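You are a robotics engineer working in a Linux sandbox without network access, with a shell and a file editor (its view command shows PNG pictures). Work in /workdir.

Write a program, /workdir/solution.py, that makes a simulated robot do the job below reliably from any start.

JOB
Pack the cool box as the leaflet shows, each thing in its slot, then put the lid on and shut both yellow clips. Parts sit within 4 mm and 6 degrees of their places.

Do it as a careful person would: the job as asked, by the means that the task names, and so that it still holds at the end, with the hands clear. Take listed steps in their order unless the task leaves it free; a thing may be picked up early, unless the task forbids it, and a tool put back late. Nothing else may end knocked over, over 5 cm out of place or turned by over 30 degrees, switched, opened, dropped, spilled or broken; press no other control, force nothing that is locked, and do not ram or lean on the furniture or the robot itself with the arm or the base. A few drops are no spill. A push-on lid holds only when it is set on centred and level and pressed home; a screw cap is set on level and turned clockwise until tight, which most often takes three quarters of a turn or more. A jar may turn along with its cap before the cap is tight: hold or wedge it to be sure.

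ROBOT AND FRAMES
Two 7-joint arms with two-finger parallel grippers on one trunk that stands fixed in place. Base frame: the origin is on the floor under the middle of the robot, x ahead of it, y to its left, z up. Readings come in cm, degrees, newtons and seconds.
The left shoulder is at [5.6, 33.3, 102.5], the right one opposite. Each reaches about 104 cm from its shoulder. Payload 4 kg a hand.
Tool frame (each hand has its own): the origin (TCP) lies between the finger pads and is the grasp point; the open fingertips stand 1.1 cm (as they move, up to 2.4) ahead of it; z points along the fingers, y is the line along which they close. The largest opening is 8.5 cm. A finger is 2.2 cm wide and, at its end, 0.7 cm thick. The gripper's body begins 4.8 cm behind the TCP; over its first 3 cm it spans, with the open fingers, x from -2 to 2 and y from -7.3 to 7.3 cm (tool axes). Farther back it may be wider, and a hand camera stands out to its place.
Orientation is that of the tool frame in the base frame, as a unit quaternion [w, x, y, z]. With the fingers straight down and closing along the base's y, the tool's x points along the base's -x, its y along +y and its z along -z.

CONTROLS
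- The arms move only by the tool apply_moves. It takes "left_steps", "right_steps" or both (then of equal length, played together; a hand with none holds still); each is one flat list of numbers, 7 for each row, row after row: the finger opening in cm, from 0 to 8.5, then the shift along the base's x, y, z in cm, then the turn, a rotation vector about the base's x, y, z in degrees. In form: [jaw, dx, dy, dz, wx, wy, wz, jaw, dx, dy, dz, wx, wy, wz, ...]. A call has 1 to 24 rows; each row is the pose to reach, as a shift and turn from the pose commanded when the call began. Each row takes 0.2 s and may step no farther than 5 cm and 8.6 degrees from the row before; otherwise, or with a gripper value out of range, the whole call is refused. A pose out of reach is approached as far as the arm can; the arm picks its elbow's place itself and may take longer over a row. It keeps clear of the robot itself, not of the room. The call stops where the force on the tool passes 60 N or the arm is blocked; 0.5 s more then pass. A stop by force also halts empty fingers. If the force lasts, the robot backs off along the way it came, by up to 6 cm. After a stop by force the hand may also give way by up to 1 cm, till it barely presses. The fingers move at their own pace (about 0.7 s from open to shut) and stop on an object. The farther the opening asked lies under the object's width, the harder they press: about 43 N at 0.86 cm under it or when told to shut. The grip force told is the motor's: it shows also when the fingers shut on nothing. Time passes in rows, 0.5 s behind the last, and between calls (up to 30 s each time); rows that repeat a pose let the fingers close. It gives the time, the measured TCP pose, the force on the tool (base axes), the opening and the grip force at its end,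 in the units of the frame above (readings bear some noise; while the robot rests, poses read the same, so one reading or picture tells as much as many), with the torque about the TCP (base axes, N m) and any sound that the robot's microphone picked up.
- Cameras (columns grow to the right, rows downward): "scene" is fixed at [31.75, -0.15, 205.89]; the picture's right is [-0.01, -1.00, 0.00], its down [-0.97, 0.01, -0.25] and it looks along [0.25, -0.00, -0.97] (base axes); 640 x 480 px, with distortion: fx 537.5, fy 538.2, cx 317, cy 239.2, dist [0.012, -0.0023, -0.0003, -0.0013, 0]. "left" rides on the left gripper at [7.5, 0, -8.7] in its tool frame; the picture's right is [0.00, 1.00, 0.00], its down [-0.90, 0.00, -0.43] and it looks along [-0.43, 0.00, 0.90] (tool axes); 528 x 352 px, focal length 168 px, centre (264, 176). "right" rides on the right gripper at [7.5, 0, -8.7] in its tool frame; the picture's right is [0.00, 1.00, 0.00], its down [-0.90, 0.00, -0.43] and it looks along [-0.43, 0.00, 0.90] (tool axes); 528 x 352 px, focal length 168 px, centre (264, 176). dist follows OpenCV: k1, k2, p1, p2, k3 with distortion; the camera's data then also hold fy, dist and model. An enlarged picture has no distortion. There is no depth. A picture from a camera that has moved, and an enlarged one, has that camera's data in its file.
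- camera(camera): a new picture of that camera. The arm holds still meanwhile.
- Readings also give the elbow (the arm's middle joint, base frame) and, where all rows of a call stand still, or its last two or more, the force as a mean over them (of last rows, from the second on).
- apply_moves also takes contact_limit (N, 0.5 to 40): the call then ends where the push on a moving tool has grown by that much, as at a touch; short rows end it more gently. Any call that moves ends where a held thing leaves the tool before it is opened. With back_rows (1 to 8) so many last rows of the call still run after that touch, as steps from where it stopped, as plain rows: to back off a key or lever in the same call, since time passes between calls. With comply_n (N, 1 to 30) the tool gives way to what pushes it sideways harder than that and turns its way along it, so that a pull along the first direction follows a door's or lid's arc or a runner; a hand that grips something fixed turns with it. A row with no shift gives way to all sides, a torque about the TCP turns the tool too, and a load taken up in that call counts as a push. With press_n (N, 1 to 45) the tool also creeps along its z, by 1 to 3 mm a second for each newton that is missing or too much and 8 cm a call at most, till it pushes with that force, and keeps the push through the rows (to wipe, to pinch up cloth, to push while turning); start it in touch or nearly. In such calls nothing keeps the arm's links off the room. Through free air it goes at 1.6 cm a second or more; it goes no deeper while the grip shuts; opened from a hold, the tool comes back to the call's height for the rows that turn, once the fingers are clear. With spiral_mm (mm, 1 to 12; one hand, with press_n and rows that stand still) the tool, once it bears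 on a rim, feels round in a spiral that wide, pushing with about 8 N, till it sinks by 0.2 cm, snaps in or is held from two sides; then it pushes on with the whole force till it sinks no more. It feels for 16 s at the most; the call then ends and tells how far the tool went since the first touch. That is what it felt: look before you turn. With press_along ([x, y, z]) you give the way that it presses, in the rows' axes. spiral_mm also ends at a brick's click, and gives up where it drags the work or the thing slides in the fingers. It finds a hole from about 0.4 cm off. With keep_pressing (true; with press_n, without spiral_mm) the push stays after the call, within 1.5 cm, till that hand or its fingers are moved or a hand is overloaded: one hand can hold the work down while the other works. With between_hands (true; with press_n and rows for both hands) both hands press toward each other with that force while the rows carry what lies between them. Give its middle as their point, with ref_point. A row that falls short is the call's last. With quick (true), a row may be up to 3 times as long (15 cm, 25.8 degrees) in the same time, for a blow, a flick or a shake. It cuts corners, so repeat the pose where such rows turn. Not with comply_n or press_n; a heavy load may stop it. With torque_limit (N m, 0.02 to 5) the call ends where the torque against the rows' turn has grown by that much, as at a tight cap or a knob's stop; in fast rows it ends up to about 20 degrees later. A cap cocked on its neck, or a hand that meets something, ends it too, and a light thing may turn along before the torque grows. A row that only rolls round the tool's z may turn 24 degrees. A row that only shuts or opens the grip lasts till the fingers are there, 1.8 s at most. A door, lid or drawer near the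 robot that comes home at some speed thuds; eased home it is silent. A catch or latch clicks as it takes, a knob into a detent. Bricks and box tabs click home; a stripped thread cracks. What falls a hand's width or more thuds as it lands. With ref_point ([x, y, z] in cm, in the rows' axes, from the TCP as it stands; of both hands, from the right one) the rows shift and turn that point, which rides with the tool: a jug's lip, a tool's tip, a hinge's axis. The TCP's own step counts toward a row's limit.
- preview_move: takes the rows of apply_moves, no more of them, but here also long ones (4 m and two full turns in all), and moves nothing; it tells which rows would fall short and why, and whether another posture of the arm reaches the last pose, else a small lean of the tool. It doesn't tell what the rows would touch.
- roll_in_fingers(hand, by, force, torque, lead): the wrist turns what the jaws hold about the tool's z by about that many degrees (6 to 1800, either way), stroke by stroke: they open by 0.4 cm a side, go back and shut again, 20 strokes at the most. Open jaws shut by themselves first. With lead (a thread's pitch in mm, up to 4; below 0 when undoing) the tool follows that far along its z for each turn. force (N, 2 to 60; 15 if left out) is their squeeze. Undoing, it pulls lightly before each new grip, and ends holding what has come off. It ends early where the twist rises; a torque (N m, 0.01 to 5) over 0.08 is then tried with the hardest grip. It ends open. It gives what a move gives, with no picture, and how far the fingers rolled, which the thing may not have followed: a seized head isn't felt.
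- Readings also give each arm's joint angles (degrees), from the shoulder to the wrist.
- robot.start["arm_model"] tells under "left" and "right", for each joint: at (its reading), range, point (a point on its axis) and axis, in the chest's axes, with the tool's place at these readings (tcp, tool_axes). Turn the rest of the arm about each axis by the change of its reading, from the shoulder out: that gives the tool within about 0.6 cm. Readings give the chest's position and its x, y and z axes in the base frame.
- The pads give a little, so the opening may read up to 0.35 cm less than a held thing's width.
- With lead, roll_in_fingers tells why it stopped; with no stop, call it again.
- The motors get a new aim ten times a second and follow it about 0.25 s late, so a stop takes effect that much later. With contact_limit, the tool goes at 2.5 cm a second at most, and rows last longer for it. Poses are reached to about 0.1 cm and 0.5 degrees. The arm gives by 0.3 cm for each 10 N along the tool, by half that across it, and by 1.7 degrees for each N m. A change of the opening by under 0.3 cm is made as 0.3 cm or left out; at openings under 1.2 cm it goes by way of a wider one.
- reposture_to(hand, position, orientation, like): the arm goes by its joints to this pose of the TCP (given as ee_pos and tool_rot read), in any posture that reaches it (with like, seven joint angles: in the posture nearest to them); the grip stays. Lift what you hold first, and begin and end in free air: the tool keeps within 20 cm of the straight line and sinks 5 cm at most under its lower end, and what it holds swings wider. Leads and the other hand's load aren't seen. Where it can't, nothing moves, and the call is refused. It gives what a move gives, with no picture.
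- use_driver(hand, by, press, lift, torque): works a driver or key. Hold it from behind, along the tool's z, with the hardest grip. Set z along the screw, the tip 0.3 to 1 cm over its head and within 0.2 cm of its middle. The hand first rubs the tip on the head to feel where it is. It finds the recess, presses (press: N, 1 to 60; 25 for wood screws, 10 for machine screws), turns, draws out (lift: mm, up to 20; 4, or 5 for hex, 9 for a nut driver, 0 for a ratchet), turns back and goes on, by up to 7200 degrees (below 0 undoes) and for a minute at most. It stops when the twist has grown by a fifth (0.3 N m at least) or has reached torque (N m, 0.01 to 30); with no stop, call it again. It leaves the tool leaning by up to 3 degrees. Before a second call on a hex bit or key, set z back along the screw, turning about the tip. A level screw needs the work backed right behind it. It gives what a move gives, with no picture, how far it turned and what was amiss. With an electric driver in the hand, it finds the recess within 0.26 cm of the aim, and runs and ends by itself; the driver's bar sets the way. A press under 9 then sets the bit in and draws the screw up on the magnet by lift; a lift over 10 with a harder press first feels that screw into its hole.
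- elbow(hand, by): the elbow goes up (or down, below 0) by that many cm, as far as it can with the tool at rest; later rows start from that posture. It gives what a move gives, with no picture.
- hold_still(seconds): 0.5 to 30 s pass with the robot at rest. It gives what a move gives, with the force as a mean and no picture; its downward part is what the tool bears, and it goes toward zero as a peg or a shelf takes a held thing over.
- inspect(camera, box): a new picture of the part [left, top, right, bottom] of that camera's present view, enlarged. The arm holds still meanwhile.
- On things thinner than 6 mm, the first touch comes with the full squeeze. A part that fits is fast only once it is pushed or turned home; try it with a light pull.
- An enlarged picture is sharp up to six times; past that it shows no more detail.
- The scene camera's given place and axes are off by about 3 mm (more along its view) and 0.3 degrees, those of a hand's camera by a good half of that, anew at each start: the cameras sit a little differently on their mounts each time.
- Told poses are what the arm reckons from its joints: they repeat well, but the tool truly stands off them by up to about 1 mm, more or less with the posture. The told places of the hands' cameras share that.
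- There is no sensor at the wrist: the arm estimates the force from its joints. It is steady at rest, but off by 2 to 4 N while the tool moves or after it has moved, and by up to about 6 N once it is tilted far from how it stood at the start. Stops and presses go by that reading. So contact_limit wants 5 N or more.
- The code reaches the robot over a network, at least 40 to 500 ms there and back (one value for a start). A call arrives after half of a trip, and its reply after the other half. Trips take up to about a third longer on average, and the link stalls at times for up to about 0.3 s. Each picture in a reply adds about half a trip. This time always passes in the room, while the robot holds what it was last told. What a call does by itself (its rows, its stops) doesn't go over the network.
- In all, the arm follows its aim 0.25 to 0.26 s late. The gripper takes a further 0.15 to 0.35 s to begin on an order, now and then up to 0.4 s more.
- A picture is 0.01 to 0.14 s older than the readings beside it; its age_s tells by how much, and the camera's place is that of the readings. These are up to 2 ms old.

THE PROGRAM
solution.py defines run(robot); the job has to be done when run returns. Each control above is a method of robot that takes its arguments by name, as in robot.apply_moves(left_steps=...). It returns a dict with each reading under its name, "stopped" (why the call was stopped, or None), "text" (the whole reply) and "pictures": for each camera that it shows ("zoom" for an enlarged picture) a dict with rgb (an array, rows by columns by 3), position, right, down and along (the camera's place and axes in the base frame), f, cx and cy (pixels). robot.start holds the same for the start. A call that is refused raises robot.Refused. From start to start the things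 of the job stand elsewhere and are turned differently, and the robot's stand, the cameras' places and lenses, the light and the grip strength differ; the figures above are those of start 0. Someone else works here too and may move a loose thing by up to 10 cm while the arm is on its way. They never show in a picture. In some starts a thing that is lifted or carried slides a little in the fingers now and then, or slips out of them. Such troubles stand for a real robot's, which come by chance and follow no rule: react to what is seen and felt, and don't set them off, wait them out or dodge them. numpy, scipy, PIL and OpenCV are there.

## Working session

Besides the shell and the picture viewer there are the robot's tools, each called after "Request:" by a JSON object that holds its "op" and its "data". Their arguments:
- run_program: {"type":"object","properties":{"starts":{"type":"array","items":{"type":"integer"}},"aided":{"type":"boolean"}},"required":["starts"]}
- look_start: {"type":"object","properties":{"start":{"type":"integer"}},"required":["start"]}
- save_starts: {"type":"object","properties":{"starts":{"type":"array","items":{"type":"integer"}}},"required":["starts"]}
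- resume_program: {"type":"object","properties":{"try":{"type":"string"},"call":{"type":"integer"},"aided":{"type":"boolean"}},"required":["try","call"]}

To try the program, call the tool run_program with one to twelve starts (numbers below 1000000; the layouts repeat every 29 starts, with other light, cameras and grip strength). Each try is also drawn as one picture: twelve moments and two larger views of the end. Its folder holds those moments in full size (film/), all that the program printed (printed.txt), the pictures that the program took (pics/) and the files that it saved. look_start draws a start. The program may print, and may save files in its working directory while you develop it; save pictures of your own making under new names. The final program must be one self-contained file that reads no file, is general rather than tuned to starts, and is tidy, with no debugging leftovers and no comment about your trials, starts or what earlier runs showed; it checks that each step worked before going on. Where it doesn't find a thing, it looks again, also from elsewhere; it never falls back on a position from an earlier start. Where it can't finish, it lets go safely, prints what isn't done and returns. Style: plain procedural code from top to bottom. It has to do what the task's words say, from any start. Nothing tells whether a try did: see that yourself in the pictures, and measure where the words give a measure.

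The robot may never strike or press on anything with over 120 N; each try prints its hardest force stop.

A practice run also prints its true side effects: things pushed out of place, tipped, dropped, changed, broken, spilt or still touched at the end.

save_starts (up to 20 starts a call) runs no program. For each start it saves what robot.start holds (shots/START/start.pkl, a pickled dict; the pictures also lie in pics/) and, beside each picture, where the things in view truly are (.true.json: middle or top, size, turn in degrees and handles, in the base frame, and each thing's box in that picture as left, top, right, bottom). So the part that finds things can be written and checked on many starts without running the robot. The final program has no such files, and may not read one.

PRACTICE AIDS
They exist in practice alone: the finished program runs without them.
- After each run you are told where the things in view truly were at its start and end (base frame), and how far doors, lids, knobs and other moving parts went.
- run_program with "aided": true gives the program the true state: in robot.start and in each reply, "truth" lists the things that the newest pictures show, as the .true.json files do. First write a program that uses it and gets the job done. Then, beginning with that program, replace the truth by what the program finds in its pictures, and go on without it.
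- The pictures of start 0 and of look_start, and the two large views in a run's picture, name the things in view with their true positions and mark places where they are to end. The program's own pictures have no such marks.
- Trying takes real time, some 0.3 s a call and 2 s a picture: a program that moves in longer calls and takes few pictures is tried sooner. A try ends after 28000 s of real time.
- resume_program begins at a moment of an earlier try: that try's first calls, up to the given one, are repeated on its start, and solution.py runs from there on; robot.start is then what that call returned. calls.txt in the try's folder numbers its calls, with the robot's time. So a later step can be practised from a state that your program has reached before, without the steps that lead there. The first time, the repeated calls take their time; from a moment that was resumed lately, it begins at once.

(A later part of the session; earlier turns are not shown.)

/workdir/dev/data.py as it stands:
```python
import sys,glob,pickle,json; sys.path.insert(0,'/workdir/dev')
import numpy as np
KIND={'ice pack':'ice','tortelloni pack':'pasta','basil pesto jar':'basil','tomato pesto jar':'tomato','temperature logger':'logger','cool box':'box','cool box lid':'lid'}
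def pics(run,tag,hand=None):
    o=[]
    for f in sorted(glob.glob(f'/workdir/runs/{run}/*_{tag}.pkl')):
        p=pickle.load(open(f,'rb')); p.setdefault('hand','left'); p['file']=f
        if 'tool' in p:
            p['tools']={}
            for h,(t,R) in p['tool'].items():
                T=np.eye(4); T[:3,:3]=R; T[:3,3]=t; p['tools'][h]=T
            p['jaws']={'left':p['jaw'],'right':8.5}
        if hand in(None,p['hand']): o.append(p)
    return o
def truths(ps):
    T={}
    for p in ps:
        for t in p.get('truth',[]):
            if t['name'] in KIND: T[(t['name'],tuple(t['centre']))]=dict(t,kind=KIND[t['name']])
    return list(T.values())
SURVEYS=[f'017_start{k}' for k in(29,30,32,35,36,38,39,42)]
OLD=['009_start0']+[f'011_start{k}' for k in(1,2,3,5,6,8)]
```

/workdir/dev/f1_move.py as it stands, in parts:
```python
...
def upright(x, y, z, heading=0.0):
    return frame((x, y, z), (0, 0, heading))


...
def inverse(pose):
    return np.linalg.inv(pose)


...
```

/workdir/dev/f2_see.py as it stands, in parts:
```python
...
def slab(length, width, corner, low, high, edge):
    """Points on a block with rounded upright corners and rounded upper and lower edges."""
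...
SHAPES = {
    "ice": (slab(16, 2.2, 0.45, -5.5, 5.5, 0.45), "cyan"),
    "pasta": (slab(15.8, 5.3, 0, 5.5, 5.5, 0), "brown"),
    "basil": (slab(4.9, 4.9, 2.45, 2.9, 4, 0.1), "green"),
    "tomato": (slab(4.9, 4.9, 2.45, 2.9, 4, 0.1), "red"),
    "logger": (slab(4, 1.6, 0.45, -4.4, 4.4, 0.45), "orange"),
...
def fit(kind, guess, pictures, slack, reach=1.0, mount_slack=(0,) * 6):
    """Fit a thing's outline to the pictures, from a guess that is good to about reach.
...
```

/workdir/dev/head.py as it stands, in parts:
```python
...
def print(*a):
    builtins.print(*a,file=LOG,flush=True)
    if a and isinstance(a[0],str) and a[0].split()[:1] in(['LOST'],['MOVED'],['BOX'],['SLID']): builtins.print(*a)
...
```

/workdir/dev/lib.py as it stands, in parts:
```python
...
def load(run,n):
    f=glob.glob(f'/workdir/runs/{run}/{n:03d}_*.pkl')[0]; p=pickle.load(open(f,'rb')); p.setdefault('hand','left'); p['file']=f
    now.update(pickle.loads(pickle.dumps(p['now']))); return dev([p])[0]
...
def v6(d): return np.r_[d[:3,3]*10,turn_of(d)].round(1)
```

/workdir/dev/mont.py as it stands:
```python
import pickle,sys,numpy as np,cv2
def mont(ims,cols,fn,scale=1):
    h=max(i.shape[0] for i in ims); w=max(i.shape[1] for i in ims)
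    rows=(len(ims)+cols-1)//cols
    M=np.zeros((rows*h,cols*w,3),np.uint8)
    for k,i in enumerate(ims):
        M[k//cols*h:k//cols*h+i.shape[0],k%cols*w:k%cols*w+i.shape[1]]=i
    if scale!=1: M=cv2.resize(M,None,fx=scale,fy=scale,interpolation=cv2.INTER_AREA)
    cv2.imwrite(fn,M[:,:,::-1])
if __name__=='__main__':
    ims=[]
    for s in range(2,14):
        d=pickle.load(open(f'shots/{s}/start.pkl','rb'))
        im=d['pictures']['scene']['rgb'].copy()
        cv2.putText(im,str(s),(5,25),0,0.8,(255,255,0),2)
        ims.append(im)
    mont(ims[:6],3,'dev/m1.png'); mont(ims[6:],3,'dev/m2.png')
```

```bash
cd /workdir; cat dev/x_lid.py dev/log.py; for s in 180 174 177 209; do echo == $s; cat runs/029_start$s/log.txt | cut -c1-230; done
```

```text
_carry=carry_lid
def carry_lid():
    rng=np.random.default_rng(int(now['readings']['clock']*100)); box=now['box']
    if stretch('right')>68: a=np.radians(rng.uniform(170,215)); r=rng.uniform(1,3); off=upright(r*np.cos(a),r*np.sin(a),0); now['box']=off@box
    else: a=rng.uniform(0,2*np.pi); r=rng.uniform(0.5,1.3); now['box']=box@upright(r*np.cos(a),r*np.sin(a),0,rng.normal(0,1))
    print('offset',round(r,2),round(np.degrees(a)))
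    try: return _carry()
    finally:
        if rng.random()<0.5 or r>1.3: now['box']=box; print('box known')
def pack(index): pass
def shut_clip(hand): pass


# ---- development logging
import pickle, sys, os, time, traceback
np.set_printoptions(precision=2,suppress=True,linewidth=200)
_N=[0]; _T=[None]
_KIND={'ice pack':'ice','tortelloni pack':'pasta','basil pesto jar':'basil','tomato pesto jar':'tomato','temperature logger':'logger','cool box':'box','cool box lid':'lid'}
def v6(d): return np.r_[d[:3,3]*10,turn_of(d)].round(1)
def log(*a):
    with open('log.txt','a') as f: print(f"[{now['readings']['clock']:.0f}/{_N[0]}]",*a,file=f)
def trace(hand,rows,limits):
    r=now['readings']; t=[l for l in r['text'].split('\n') if 'reach' in l or 'heard' in l]
    if r['stopped'] or t: log('   move',hand,np.round(rows[-1],1),limits,(r['stopped'] or '')[:70],t,r[hand+'_ee_pos'],r[hand+'_joint angles'])
def keep(tag,pic,reply=None):
    _N[0]+=1; d={k:v for k,v in pic.items() if k in('position','right','down','along','f','cx','cy','rgb','hand','dist','fy')}
    d['tools']={h:tool_pose(h) for h in('left','right')}; d['jaws']={h:reading(h,'gripper_width') for h in('left','right')}
    d['now']={k:now.get(k) for k in('mount','balance','box','held','opening')}
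    if reply is not None and 'truth' in reply:
        d['truth']=reply['truth'] if isinstance(reply['truth'],list) else reply['truth']['things']
        _T[0]=d['truth']+[t for t in (_T[0] or []) if tag=='survey' and not any(t['name']==u['name'] and t['centre']==u['centre'] for u in d['truth'])]
    pickle.dump(d,open(f'{_N[0]:03d}_{tag}.pkl','wb'))
def snap_scene():
    r=now['robot'].camera(camera='scene'); keep('scene',r['pictures']['scene'],r)
def note(tag,kind,pose,support,*more):
    c=[t for t in (_T[0] or []) if _KIND.get(t['name'])==kind.split()[-1]]; s=''
    if c:
        t=min(c,key=lambda t:np.linalg.norm(t['centre'][:2]-pose[:2,3])); p=np.array(t['centre'],float)
        if kind=='box': p[2]-=81
        e=upright(0,0,0,-heading_of(pose))[:3,:3]@(pose[:3,3]-p)*10
        s=f"err {e.round(1)} yaw {(heading_of(pose)-t['yaw']+45)%90-45:.1f} tilt {tilt_of(pose):.1f}/{t['tilt']}"
    log(' ',tag,kind,f'{support:.2f}',s or pose[:3,3].round(2),*[np.round(m,2) for m in more])
== 180
[14/1]   find box 1.00 err [-0.1  1.5  4.1] yaw -0.1 tilt 0.0/0
[19/2]   cal box 1.00 err [-1.1  1.7  0. ] yaw -0.1 tilt 0.0/0 [0.   0.   3.82] [-0.02  0.01  0.  ]
[19/2] DONE measure the cool box with the left camera
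[19/2] DONE pack slot 1 (basil pesto jar)
[19/2] DONE pack slot 2 (tomato pesto jar)
[19/2] DONE pack slot 3 (basil pesto jar)
[19/2] DONE pack slot 4 (temperature logger)
[19/2] DONE pack slot 5 (ice pack)
[19/2] DONE pack slot 6 (ice pack)
[19/2] DONE pack slot 7 (ice pack)
[19/2] DONE pack slot 8 (tortelloni pack)
[19/2] DONE pack slot 9 (tortelloni pack)
[30/3]   find box 1.00 err [-0.7 -1.1 -1.3] yaw -0.1 tilt 0.0/0
[36/4]   cal box 1.00 err [ 0.1 -1.   0. ] yaw -0.0 tilt 0.0/0 [ 0.    0.   -1.28] [ 0.01 -0.02  0.  ]
[36/4] DONE measure the cool box with the right camera
[40/5]   find box 1.00 err [-0.3 -1.4 -0.2] yaw -0.1 tilt 0.0/0
[44/6]   survey lid 1.00 err [ 0.8 -1.7  0. ] yaw 0.4 tilt 0.0/0 1.0
[51/7]   follow box 1.00 err [-0.8 -1.2  0. ] yaw -0.0 tilt 0.0/0
[62/8]   hover lid 1.00 err [ 0.3 -0.4  0. ] yaw 0.4 tilt 0.0/0
[74/9]   around lid 0.01 err [ 82.1 -33.9   0. ] yaw -1.0 tilt 0.0/0
[74/9] TROUBLE the lid is not where it was seen
[87/11]   lidon lid 0.03 err [-22.5 133.2 131.8] yaw -1.5 tilt 0.0/0 [ 199.5 -106.2   -0.2   -0.    -0.    61.6]
[89/12]   lidon lid 0.04 err [-54.2 134.7 131.6] yaw 0.1 tilt 0.1/0 [ 182.7 -137.5   -0.4   -0.1    0.    63.2]
[93/13]   lidon lid 0.06 err [ 22.1 116.1 126.6] yaw 4.2 tilt 2.8/0 [228.9 -84.5  -5.4   1.5   2.5  67.2]
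[105/14]   find box 1.00 err [-0.6 -1.3 -0.2] yaw -0.1 tilt 0.0/0
[109/15]   survey lid 1.00 err [-0.5 -1.3  0. ] yaw -0.6 tilt 0.0/0 1.0
[116/16]   follow box 1.00 err [-1.  -1.6  0. ] yaw -0.2 tilt 0.0/0
[127/17]   hover lid 1.00 err [ 0.7 -0.8  0. ] yaw -0.6 tilt 0.0/0
[137/18]   around lid 0.99 err [ 0.3 -0.8  0. ] yaw -0.5 tilt 0.0/0
[140/19]   grip lid 0.99 err [-0.5 -1.  -0.2] yaw 0.2 tilt 0.5/0 1.8 33.8 [ 0.5  0.   0.1  0.  -0.6  0.1] [-0.3 -1.2 -0.3  0.   0.   0. ]
[159/20]   held lid 0.99 err [ 0.1 -1.  -0.7] yaw -0.4 tilt 0.3/1 [-0.5  1.5  0.3  0.1  0.2  0.1] 1.8
[166/20]    move right [-0.  -0.  -3.  -0.2 -0.2  0.1] {'contact_limit': 8} stopped in row 10 (right hand): the force on the tool changed by as mu [] [66.39, -4.79, 94.23] [-7.2, 70.0, -63.6, 39.7, 17.4, 83.5, 82.3]
[166/20] lid down 90.93417260540376 [1.2, 0.8, -3.4] [-0.06, 0.27, 0.08] 72.3659595204423
[183/21]   lidon lid 0.79 err [  1.6 -10.   -1.1] yaw -0.6 tilt 1.7/2 [ 2.  17.7  3.9  1.4  1.  -0.4]
[183/21] TROUBLE the lid is not seen seated
[192/23]   lidon lid 0.78 err [-2.3 10.2 -0.4] yaw -0.1 tilt 1.7/2 [ -2.7 -17.5   4.6  -1.7   0.1   0.1]
[201/24]   hover lid 0.66 err [-0.4 14.  -0.5] yaw -0.1 tilt 1.7/2
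[209/24]    move left [-0.  -0.  -8.4  0.4  0.1 -0.2] {'contact_limit': 7} stopped in row 19 (left hand): the force on the tool changed by as muc [] [67.21, -2.65, 96.52] [-0.8, 49.4, -36.9, 68.3, -6.5, 43.8, 56.0]
[209/24] TROUBLE the fingers were stopped on their way to the lid
[219/26]   lidon lid 0.77 err [-2.3 10.  -0.3] yaw -0.1 tilt 1.7/2 [ -2.7 -17.7   4.7  -1.7   0.    0.1]
[228/27]   hover lid 0.66 err [-0.1 14.2 -0.5] yaw 0.2 tilt 1.7/2
[236/27]    move left [-0.  -0.1 -8.3  0.5  0.1  0.3] {'contact_limit': 7} stopped in row 20 (left hand): the force on the tool changed by as muc [] [67.31, -2.72, 96.54] [-1.1, 49.5, -37.4, 68.7, -6.2, 43.0, 55.8]
[236/27] TROUBLE the fingers were stopped on their way to the lid
[246/29]   lidon lid 0.77 err [-2.3 10.  -0.3] yaw -0.1 tilt 1.7/2 [ -2.7 -17.7   4.7  -1.7   0.    0.1]
[256/30]   hover lid 0.66 err [-0.2 14.1 -0.4] yaw 0.1 tilt 1.7/2
[264/30]    move left [ 0.  -0.  -8.4 -0.2 -0.  -0.2] {'contact_limit': 7} stopped in row 19 (left hand): the force on the tool changed by as muc [] [67.3, -2.6, 96.51] [-0.4, 49.2, -35.8, 68.2, -7.7, 43.9, 56.7]
[264/30] TROUBLE the fingers were stopped on their way to the lid
== 174
[17/1]   find box 1.00 err [ 0.8 -0.2 -2.2] yaw 0.0 tilt 0.0/0
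[21/2]   cal box 1.00 err [ 1.5 -0.   0. ] yaw 0.0 tilt 0.0/0 [ 0.    0.   -1.68] [0.01 0.01 0.  ]
[21/2] DONE measure the cool box with the left camera
[21/2] DONE pack slot 1 (basil pesto jar)
[21/2] DONE pack slot 2 (tomato pesto jar)
[21/2] DONE pack slot 3 (basil pesto jar)
[21/2] DONE pack slot 4 (temperature logger)
[21/2] DONE pack slot 5 (ice pack)
[21/2] DONE pack slot 6 (ice pack)
[21/2] DONE pack slot 7 (ice pack)
[21/2] DONE pack slot 8 (tortelloni pack)
[21/2] DONE pack slot 9 (tortelloni pack)
[31/3]   find box 0.99 err [ 2.6 -0.  -0.2] yaw 0.1 tilt 0.0/0
[35/4]   cal box 1.00 err [ 2.1 -0.8  0. ] yaw 0.0 tilt 0.0/0 [0.   0.   0.23] [-0.03  0.01  0.  ]
[35/4] DONE measure the cool box with the right camera
[39/5]   find box 0.99 err [ 2.4 -0.3 -0.6] yaw 0.1 tilt 0.0/0
[43/6]   survey lid 1.00 err [2.  0.2 0. ] yaw -0.6 tilt 0.0/0 1.0
[49/7]   follow box 1.00 err [-0.4  3.   0. ] yaw 0.1 tilt 0.0/0
[58/8]   hover lid 0.98 err [2.7 0.4 0. ] yaw -0.5 tilt 0.0/0
[69/9]   around lid 1.00 err [2.3 0.2 0. ] yaw -0.4 tilt 0.0/0
[71/10]   grip lid 1.00 err [ 2.3 -0.1  0.1] yaw 0.4 tilt 0.1/0 1.8 29.1 [ 0.1  0.  -0.4  0.  -0.1  0.1] [-0.5 -0.3  1.   0.   0.1  0. ]
[90/11]   held lid 0.99 err [2.9 0.3 0.2] yaw 0.3 tilt 0.4/0 [ 0.2 -0.1 -0.2 -0.  -0.  -0.1] 1.8
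[96/11]    move right [-0.  -0.  -2.9 -0.  -0.1 -0. ] {'contact_limit': 8} stopped in row 10 (right hand): the force on the tool changed by as mu [] [71.08, -5.55, 94.36] [-12.7, 61.1, -54.1, 58.1, 10.6, 56.1, 63.0]
[96/11] lid down 91.18930024776313 [1.6, -2.0, -2.4] [0.3, 0.18, 0.09] 65.02779980533904
[113/12]   lidon lid 0.94 err [ 0.4 -2.   0.2] yaw 0.3 tilt 0.3/0 [-1.7 -3.1  8.2 -0.3  0.   0. ]
[113/12] TROUBLE the lid is not seen seated
[115/14]   lidon lid 0.94 err [ 0.3 -2.1  0.2] yaw 0.3 tilt 0.2/0 [-1.8 -3.3  8.2 -0.2  0.   0. ]
[124/15]   hover lid 0.99 err [3.3 0.5 0.2] yaw 0.3 tilt 0.2/0
[133/16]   around lid 0.93 err [2.7 0.9 0.2] yaw 0.2 tilt 0.2/0
[136/17]   grip lid 0.93 err [2.2 1.7 0.5] yaw 0.4 tilt 0.6/0 1.8 28.3 [ 0.8  0.  -0.8  0.   0.1 -0.1] [-0.7  1.   0.7  0.  -0.2  0. ]
[141/17]    move right [ 0.   0.  -1.9 -0.5  0.3  0. ] {'contact_limit': 8} stopped in row 7 (right hand): the force on the tool changed by as muc [] [71.21, -5.32, 94.46] [-6.8, 56.0, -35.7, 57.7, -9.7, 56.6, 73.9]
[141/17] lid down 91.25460393780867 [1.4, -0.7, 1.0] [0.26, -0.13, 0.02] 65.02779980533904
[159/18]   lidon lid 0.94 err [ 0.4 -1.5  0.3] yaw 0.4 tilt 0.2/0 [-0.5 -3.5  8.3 -0.2  0.   0.1]
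[159/18] TROUBLE the lid is not seen seated
[161/20]   lidon lid 0.94 err [ 0.4 -1.5  0.3] yaw 0.4 tilt 0.2/0 [-0.6 -3.5  8.3 -0.2  0.   0.1]
[170/21]   hover lid 1.00 err [3.3 0.8 0.3] yaw 0.3 tilt 0.2/0
[181/22]   around lid 0.81 err [2.6 1.4 0.3] yaw 0.3 tilt 0.2/0
[183/23]   grip lid 0.97 err [2.3 0.7 0.6] yaw 0.4 tilt 0.4/0 1.8 28.8 [ 0.6  0.  -1.1 -0.  -0.2 -0. ] [-1.4  0.6 -0.7  0.   0.2  0. ]
[189/23]    move right [ 0.  -0.  -2.   0.1  0.4 -0. ] {'contact_limit': 8} stopped in row 7 (right hand): the force on the tool changed by as muc [] [71.32, -5.26, 94.62] [-6.7, 55.6, -35.1, 58.0, -10.6, 56.1, 74.6]
[189/23] lid down 91.28226973009633 [1.1, -1.1, 1.1] [-0.01, -0.02, 0.0] 65.02779980533904
[206/24]   lidon lid 0.93 err [ 0.5 -1.9  0.4] yaw 0.2 tilt 0.2/0 [-0.3 -4.8  8.4 -0.2  0.1 -0.1]
[206/24] TROUBLE the lid is not seen seated
[208/26]   lidon lid 0.93 err [ 0.5 -1.9  0.4] yaw 0.2 tilt 0.2/0 [-0.3 -4.8  8.4 -0.2  0.1 -0.1]
[217/27]   hover lid 0.99 err [3.2 0.7 0.4] yaw 0.3 tilt 0.2/0
[228/28]   around lid 0.85 err [3.  1.2 0.4] yaw 0.0 tilt 0.2/0
[230/29]   grip lid 0.96 err [3.1 0.7 0.4] yaw 0.4 tilt 0.2/0 1.8 28.9 [ 0.3  0.  -0.7  0.  -0.1 -0.1] [-0.2 -0.  -0.1  0.  -0.3  0. ]
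[236/29]    move right [ 0.  -0.  -2.   0.1  0.1 -0. ] {'contact_limit': 8} stopped in row 7 (right hand): the force on the tool changed by as muc [] [71.34, -5.31, 94.54] [-6.2, 55.8, -34.4, 57.1, -10.5, 57.1, 74.0]
[236/29] lid down 91.25745461736679 [1.5, -1.5, -0.4] [0.48, 0.1, 0.19] 65.02779980533904
[254/30]   lidon lid 0.93 err [ 0.3 -1.9  0.1] yaw 0.3 tilt 0.2/0 [-0.5 -4.8  8.1 -0.1  0.  -0. ]
[254/30] TROUBLE the lid is not seen seated
[256/32]   lidon lid 0.93 err [ 0.3 -1.9  0. ] yaw 0.3 tilt 0.2/0 [-0.5 -4.8  8.  -0.2  0.  -0. ]
[264/33]   hover lid 0.99 err [2.8 0.5 0. ] yaw 0.4 tilt 0.2/0
[275/34]   around lid 0.96 err [2.8 0.6 0. ] yaw 0.2 tilt 0.2/0
[277/35]   grip lid 0.93 err [2.2 1.4 0.5] yaw 0.4 tilt 0.5/0 1.8 29.4 [ 0.4  0.  -1.  -0.  -0.1 -0.1] [-0.2  0.9  0.1  0.   0.2  0. ]
[283/35]    move right [ 0.  -0.  -2.   0.1  0.4 -0. ] {'contact_limit': 8} stopped in row 7 (right hand): the force on the tool changed by as muc [] [71.41, -5.33, 94.49] [-6.8, 56.0, -34.9, 57.6, -11.1, 56.5, 74.9]
[283/35] lid down 91.23780542666259 [0.8, -2.4, 0.2] [0.45, 0.3, -0.13] 65.02779980533904
[301/36]   lidon lid 0.93 err [ 1.2 -2.7  0.3] yaw 0.1 tilt 0.1/0 [ 0.6 -6.6  8.3 -0.1  0.  -0.2]
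[301/36] TROUBLE the lid is not seen seated
== 177
[14/1]   find box 1.00 err [0.8 1.5 3.6] yaw 0.4 tilt 0.0/0
[19/2]   cal box 1.00 err [0.1 1.4 0. ] yaw 0.4 tilt 0.0/0 [0.   0.   3.47] [-0.02  0.02  0.  ]
[19/2] DONE measure the cool box with the left camera
[19/2] DONE pack slot 1 (basil pesto jar)
[19/2] DONE pack slot 2 (tomato pesto jar)
[19/2] DONE pack slot 3 (basil pesto jar)
[19/2] DONE pack slot 4 (temperature logger)
[19/2] DONE pack slot 5 (ice pack)
[19/2] DONE pack slot 6 (ice pack)
[19/2] DONE pack slot 7 (ice pack)
[19/2] DONE pack slot 8 (tortelloni pack)
[19/2] DONE pack slot 9 (tortelloni pack)
[30/3]   find box 1.00 err [-1.8 -1.7  2.6] yaw 0.4 tilt 0.0/0
[35/4]   cal box 1.00 err [-0.8 -2.1  0. ] yaw 0.3 tilt 0.0/0 [0.   0.   2.62] [-0.01 -0.    0.  ]
[35/4] DONE measure the cool box with the right camera
[39/5]   find box 0.99 err [-1.9 -1.6 -0.4] yaw 0.4 tilt 0.0/0
[42/6]   survey lid 0.98 err [-1.6 -1.6  0. ] yaw -0.4 tilt 0.0/0 1.0
[49/7]   follow box 1.00 err [0.5 0.6 0. ] yaw 0.6 tilt 0.0/0
[58/8]   hover lid 1.00 err [-0.3 -2.3  0. ] yaw -0.5 tilt 0.0/0
[69/9]   around lid 1.00 err [-1.1 -2.5  0. ] yaw -0.4 tilt 0.0/0
[72/10]   grip lid 1.00 err [-0.6 -2.8 -0.2] yaw -0.4 tilt 0.1/0 1.8 23.6 [ 0.8  0.  -0.1  0.  -0.1 -0.1] [-0.1 -2.   1.   0.  -0.   0. ]
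[90/11]   held lid 1.00 err [-0.3 -1.5 -0.3] yaw 0.5 tilt 0.3/1 [ 0.3  0.9 -5.9 -0.  -1.1 -0. ] 1.8
[95/11]    move right [-0.   0.  -3.  -0.1  0.3  0.1] {'contact_limit': 8} stopped in row 10 (right hand): the force on the tool changed by as mu [] [66.96, -4.15, 94.95] [-5.7, 66.9, -55.1, 40.1, 9.5, 81.3, 83.1]
[95/11] lid down 91.18933109736277 [-2.1, -0.8, -1.6] [0.17, -0.48, -0.03] 71.18264703633365
[111/12]   lidon lid 0.93 err [-1.6  0.1  0.2] yaw -0.3 tilt 0.2/0 [ 2.1 16.   8.2 -0.1 -0.2  0.1]
[111/12] TROUBLE the lid is not seen seated
[120/14]   lidon lid 0.93 err [-1.4  0.4  0.6] yaw -0.2 tilt 0.2/0 [ -5.1 -15.5   8.6   0.1   0.2   0.2]
[128/15]   hover lid 0.94 err [-0.7  0.5  0.6] yaw -0.2 tilt 0.2/0
[139/16]   around lid 0.67 err [-1.4  0.1  0.6] yaw -0.0 tilt 0.2/0
[142/17]   grip lid 0.89 err [-1.8  0.1  0.8] yaw -0.3 tilt 0.2/0 1.8 23.9 [ 0.9  0.  -1.   0.  -0.1  0.1] [-0.9 -0.1  0.3  0.   0.2  0. ]
[148/17]    move left [ 0.   0.  -2.  -0.1  0.4 -0. ] {'contact_limit': 8} stopped in row 7 (left hand): the force on the tool changed by as much [] [66.59, -2.25, 94.48] [-2.4, 50.3, -38.1, 72.0, -6.6, 40.0, 60.8]
[148/17] lid down 91.24312511711817 [0.2, -0.4, -0.8] [-0.17, 0.28, -0.22] 61.925452449868274
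[165/18]   lidon lid 0.93 err [-1.2  0.4  0.4] yaw -0.5 tilt 0.2/0 [ -4.6 -14.5   8.4   0.1   0.2  -0.1]
[165/18] TROUBLE the lid is not seen seated
[167/20]   lidon lid 0.94 err [-1.2  0.3  0.4] yaw -0.5 tilt 0.2/0 [ -4.7 -14.6   8.4   0.1   0.2  -0.1]
[176/21]   hover lid 0.94 err [-0.5  0.6  0.4] yaw -0.5 tilt 0.2/0
[187/22]   around lid 0.75 err [-0.8  0.2  0.4] yaw -0.3 tilt 0.2/0
[189/23]   grip lid 0.91 err [-1.3 -0.1  0.3] yaw -0.5 tilt 0.2/0 1.8 23.8 [ 0.6  0.  -0.5 -0.  -0.1  0. ] [-0.8 -0.2 -1.1  0.  -0.3  0. ]
[194/23]    move left [-0.   0.  -1.8 -0.4 -0.1  0. ] {'contact_limit': 8} stopped in row 8 (left hand): the force on the tool changed by as much [] [66.66, -2.58, 94.3] [-2.0, 51.1, -37.9, 70.7, -6.8, 41.2, 61.2]
[194/23] lid down 90.92866485685272 [1.8, -4.9, 0.6] [0.0, 0.48, -0.15] 61.925452449868274
[211/24]   lidon lid 0.95 err [-0.5  0.6 -0.1] yaw -0.1 tilt 1.7/2 [ -1.  -15.1   4.9  -1.7   0.3  -0.7]
[211/24] TROUBLE the lid is not seen seated
[213/26]   lidon lid 0.95 err [-0.5  0.6 -0.1] yaw -0.1 tilt 1.7/2 [ -1.  -15.1   4.9  -1.7   0.3  -0.7]
[222/27]   hover lid 0.97 err [ 0.2  0.7 -0.1] yaw -0.1 tilt 1.7/2
[233/28]   around lid 0.71 err [-0.  -0.  -0.1] yaw 0.1 tilt 1.7/2
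[235/29]   grip lid 0.86 err [-0.8  0.9  0.3] yaw -0.2 tilt 2.0/2 1.8 24.2 [-0.3 -0.  -1.  -0.  -0.2 -0.1] [-0.6  0.5  1.5  0.   0.4  0. ]
[243/29]    move left [ 2.5  0.7  0.  -0.  -0.  -0. ] {'contact_limit': 6} stopped in row 20 (left hand): the force on the tool changed by as muc [] [68.35, -2.18, 94.08] [-1.1, 53.4, -37.0, 65.0, -6.7, 45.9, 60.3]
[243/29] slid [-0.06  0.21  0.56] [0.96 0.27 0.  ] [-1.6, -1.2, -4.9]
[247/29]    move left [-0.1 -0.  -1.5  0.  -2.  -0. ] {'contact_limit': 8} stopped in row 7 (left hand): the force on the tool changed by as much [] [68.15, -2.22, 93.57] [-1.9, 53.0, -37.6, 68.1, -6.6, 42.1, 61.8]
[247/29] lid down 90.45490452771422 [-0.1, -1.5, 1.0] [0.07, 0.06, 0.07] 61.925452449868274
[265/30]   lidon lid 0.94 err [-1.3 -0.2  0.5] yaw 0.5 tilt 0.1/0 [-1.5  0.6  0.5  0.1  0.1 -0.1]
[265/30] DONE put the lid on
[265/30] DONE shut the right clip
[265/30] DONE shut the left clip
== 209
[16/1]   find box 1.00 err [ 2.5 -1.6 -1.6] yaw 0.2 tilt 0.0/0
[20/2]   cal box 1.00 err [ 3.2 -0.7  0. ] yaw 0.2 tilt 0.0/0 [ 0.    0.   -1.34] [-0.02 -0.01  0.  ]
[20/2] DONE measure the cool box with the left camera
[20/2] DONE pack slot 1 (basil pesto jar)
[20/2] DONE pack slot 2 (tomato pesto jar)
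[20/2] DONE pack slot 3 (basil pesto jar)
[20/2] DONE pack slot 4 (temperature logger)
[20/2] DONE pack slot 5 (ice pack)
[20/2] DONE pack slot 6 (ice pack)
[20/2] DONE pack slot 7 (ice pack)
[20/2] DONE pack slot 8 (tortelloni pack)
[20/2] DONE pack slot 9 (tortelloni pack)
[31/3]   find box 1.00 err [-2.4 -3.4  3.7] yaw 0.2 tilt 0.0/0
[36/4]   cal box 1.00 err [-2.  -2.8  0. ] yaw 0.3 tilt 0.0/0 [0.   0.   3.44] [-0.02 -0.02  0.  ]
[36/4] DONE measure the cool box with the right camera
[40/5]   find box 1.00 err [-2.7 -3.   0.3] yaw 0.2 tilt 0.0/0
[43/6]   survey lid 1.00 err [-2.  -3.3  0. ] yaw 0.6 tilt 0.0/0 1.0
[50/7]   follow box 1.00 err [ 1.9 -1.   0. ] yaw 0.2 tilt 0.0/0
[60/8]   hover lid 1.00 err [-1.8 -2.7  0. ] yaw 0.6 tilt 0.0/0
[70/9]   around lid 1.00 err [-1.6 -2.8  0. ] yaw 0.6 tilt 0.0/0
[73/10]   grip lid 1.00 err [-1.1 -2.   0.4] yaw 0.6 tilt 0.2/0 1.78 26.5 [-0.2  0.  -0.7  0.   0.1 -0.1] [ 0.7 -2.9 -0.5  0.  -0.5  0. ]
[92/11]   held lid 1.00 err [-1.5 -2.9  1.2] yaw 0.2 tilt 0.2/0 [ 0.3  1.   0.2  0.1 -0.   0.2] 1.78
[98/11]    move right [ 0.  -0.  -3.  -0.   0.2 -0.1] {'contact_limit': 8} stopped in row 10 (right hand): the force on the tool changed by as mu [] [66.4, -4.86, 94.43] [-5.4, 68.3, -56.6, 38.0, 11.4, 84.7, 84.7]
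[98/11] lid down 91.0980960241483 [-2.1, -2.8, -3.3] [0.11, 0.08, -0.18] 72.76256534150983
[113/12]   lidon lid 0.59 err [-3.6  0.7 -1.1] yaw -0.3 tilt 1.3/2 [-1.5 31.7  3.9  1.3 -0.4 -0.5]
[115/13]   lidon lid 0.67 err [-5.   2.1  4.4] yaw -0.3 tilt 1.9/2 [-2.8 33.1  9.4 -0.8 -1.7 -0.5]
[115/13] TROUBLE the lid is not seen seated
[123/15]   lidon lid 0.80 err [ 1.4 13.5 -0.9] yaw 0.2 tilt 1.6/2 [ -0.7 -17.5   4.1  -1.6   0.1   0. ]
[132/16]   hover lid 0.64 err [ 3.9 14.2 -0.9] yaw 0.4 tilt 1.6/2
[139/16]    move left [ 0.   0.  -8.4  0.1 -0.   0.2] {'contact_limit': 7} stopped in row 20 (left hand): the force on the tool changed by as muc [] [67.32, -2.73, 96.54] [-0.4, 49.2, -35.9, 68.3, -7.9, 43.6, 56.9]
[139/16] TROUBLE the fingers were stopped on their way to the lid
[148/18]   lidon lid 0.60 err [1.7 1.7 0.5] yaw 0.4 tilt 1.4/2 [  0.5 -29.6   5.5  -1.3   0.6   0.2]
[156/19]   hover lid 0.98 err [ 3.4 -0.1  0.5] yaw 0.3 tilt 1.4/2
[166/20]   around lid 0.50 err [ 3.  -1.1  0.5] yaw 0.6 tilt 1.4/2
[168/21]   grip lid 0.89 err [3.2 2.7 0.5] yaw 0.3 tilt 1.7/2 1.78 26.8 [-6.5  0.   4.1  0.  -0.9 -0. ] [-0.2  2.3 -0.3  0.  -0.2  0. ]
[178/21]    move left [1.4 0.5 0.  0.  0.  0. ] {'contact_limit': 6} stopped in row 10 (left hand): the force on the tool changed by as muc [] [69.04, -2.41, 94.43] [0.2, 52.5, -35.4, 64.9, -6.2, 44.6, 57.0]
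[178/21] slid [0.26 0.36 0.71] [0.95 0.31 0.  ] [0.8, 1.8, -3.7]
[184/21]    move left [ 0.8 -2.4  0.  -0.  -0.  -0. ] {'contact_limit': 6} stopped in row 12 (left hand): the force on the tool changed by as muc [] [68.97, -2.61, 94.49] [1.0, 52.4, -34.8, 64.2, -5.9, 45.3, 56.2]
[184/21] slid [0.4  0.21 0.76] [ 0.31 -0.95 -0.  ] [2.0, 3.2, -3.3]
[189/21]    move left [-0.1  0.  -1.8 -0.8 -2.2 -0. ] {'contact_limit': 8} stopped in row 8 (left hand): the force on the tool changed by as much [] [68.83, -2.46, 93.77] [0.0, 52.3, -35.6, 67.1, -5.8, 41.8, 58.0]
[189/21] lid down 90.45768834459228 [1.4, 2.0, -2.7] [-0.13, 0.37, 0.0] 61.755385901144706
[191/21]    move left [ 0.   0.  -1.5 -0.  -0.  -0. ] {'contact_limit': 20} stopped in row 8 (left hand): the force on the tool changed by as much [] [68.81, -2.41, 93.75] [-0.6, 52.3, -36.1, 67.9, -6.0, 40.9, 58.5]
[207/22]   lidon lid 0.94 err [0.8 2.6 0.8] yaw 0.1 tilt 0.1/0 [ 0.1  1.7  0.8  0.1  0.  -0.1]
[207/22] DONE put the lid on
[207/22] DONE shut the right clip
[207/22] DONE shut the left clip
```

```bash
cd /workdir/dev; cat lib.py t_v.py; python t_v.py 029_start180 21 23 24 2>&1 | tail -3
```

```text
import sys,time; sys.path.insert(0,'/workdir/dev')
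from data import *
from mont import mont
for f in ('f1_move','f2_see','f3_task'): exec(open(f'/workdir/dev/{f}.py').read())
np.set_printoptions(precision=2,suppress=True,linewidth=200)
def reset(): now.update(balance={},mount={'left':np.eye(4),'right':np.eye(4)})
def dev(ps):
    o=[]
    for p in ps:
        h=p['hand']; T=p['tools'][h]; q=Rotation.from_matrix(T[:3,:3]).as_quat()
        now['readings']={h+'_ee_pos':T[:3,3],h+'_tool_rot':[q[3],*q[:3]],h+'_gripper_width':p['jaws'][h]}
        o.append(dict(develop(p,h),src=p))
    return o
def tpose(t):
    k=t['kind']; c=list(t['centre']); yaw=t['yaw']+(0 if k=='lid' else 90)
    if k=='box': c[2]=0
    return upright(*c,yaw)
def draw(pic,kind,pose,reach=0.0,im=None):
    im=(np.clip(pic['rgb'],0,1)*255).astype(np.uint8) if im is None else im
    P,o,e,f=find_edges(kind,pose,pic,reach)
    for q,ee,ff in zip(project(pic,carry(pose,P)),e,f):
        cv2.circle(im,tuple(int(round(x)) for x in q),1,(0,255,0) if ff and np.linalg.norm(q-ee)<1 else (255,0,255),-1)
    return im
def load(run,n):
    f=glob.glob(f'/workdir/runs/{run}/{n:03d}_*.pkl')[0]; p=pickle.load(open(f,'rb')); p.setdefault('hand','left'); p['file']=f
    now.update(pickle.loads(pickle.dumps(p['now']))); return dev([p])[0]
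def log(*a): pass
def note(*a): pass
def v6(d): return np.r_[d[:3,3]*10,turn_of(d)].round(1)
from lib import *
run=sys.argv[1]; ims=[]
for n in map(int,sys.argv[2:]):
    p=load(run,n); im=p['src']['rgb'].copy(); cv2.putText(im,str(n),(5,20),0,0.7,(255,0,255),2); ims.append(im)
mont(ims,3,'m1.png')
```

View /workdir/dev/m1.png

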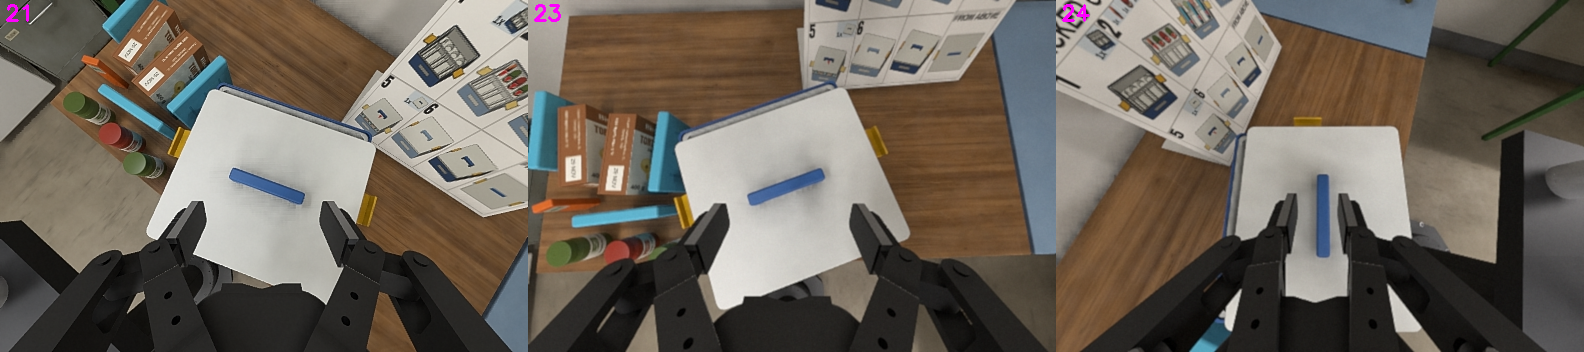

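```bash
cd /workdir/dev; cat > t_h.py <<'E'
from lib import *
import itertools
items=[]
for run in sorted(glob.glob('/workdir/runs/029_start*')+glob.glob('/workdir/runs/028_start*')):
    for f in sorted(glob.glob(run+'/*_hover.pkl')+glob.glob(run+'/*_around.pkl')):
        n=int(f.split('/')[-1][:3]); p=load(run.split('/')[-1],n)
        t=[t for t in p['src']['truth'] if t['name']=='cool box lid']
        if not t or t[0]['centre'][2]<85: continue
        t=t[0]; yaw=t['yaw']%180-180*(p['src']['hand']=='left')
        items.append((f,p,upright(*t['centre'],yaw)))
print(len(items))
for L,lo in [(10,2),(10.5,2),(11,2),(11.5,2),(12,2),(11,1.5),(11,2.4),(11,0)]:
    SHAPES['h']=(slab(L,1.8,0.3,lo,3.2,0.3),'blue'); s=[];E=[]
    for f,p,T in items[::2]:
        pose,sup,_=fit('h',T,[p],(1,1,0,0,0,3),0.6); s.append(sup); E.append(v6(inverse(T)@pose)[[0,1,5]])
    print(L,lo,np.mean(s).round(2),np.min(s).round(2),np.mean(E,0),np.std(E,0))
E
python t_h.py
```

```text
62
10 2 0.92 0.66 [-1.4   0.17 -0.05] [2.87 1.59 0.38]
10.5 2 0.93 0.65 [-0.06  0.18 -0.02] [1.61 1.59 0.33]
11 2 0.9 0.66 [ 1.39  0.18 -0.05] [1.65 1.59 0.39]
11.5 2 0.87 0.66 [ 0.46  0.17 -0.04] [2.56 1.59 0.37]
12 2 0.84 0.62 [-0.51  0.18  0.01] [4.45 1.6  0.33]
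11 1.5 0.9 0.66 [ 1.39  0.17 -0.04] [1.65 1.58 0.39]
11 2.4 0.9 0.66 [ 1.39  0.18 -0.05] [1.65 1.59 0.4 ]
11 0 0.9 0.66 [ 1.38  0.16 -0.05] [1.65 1.55 0.39]
```

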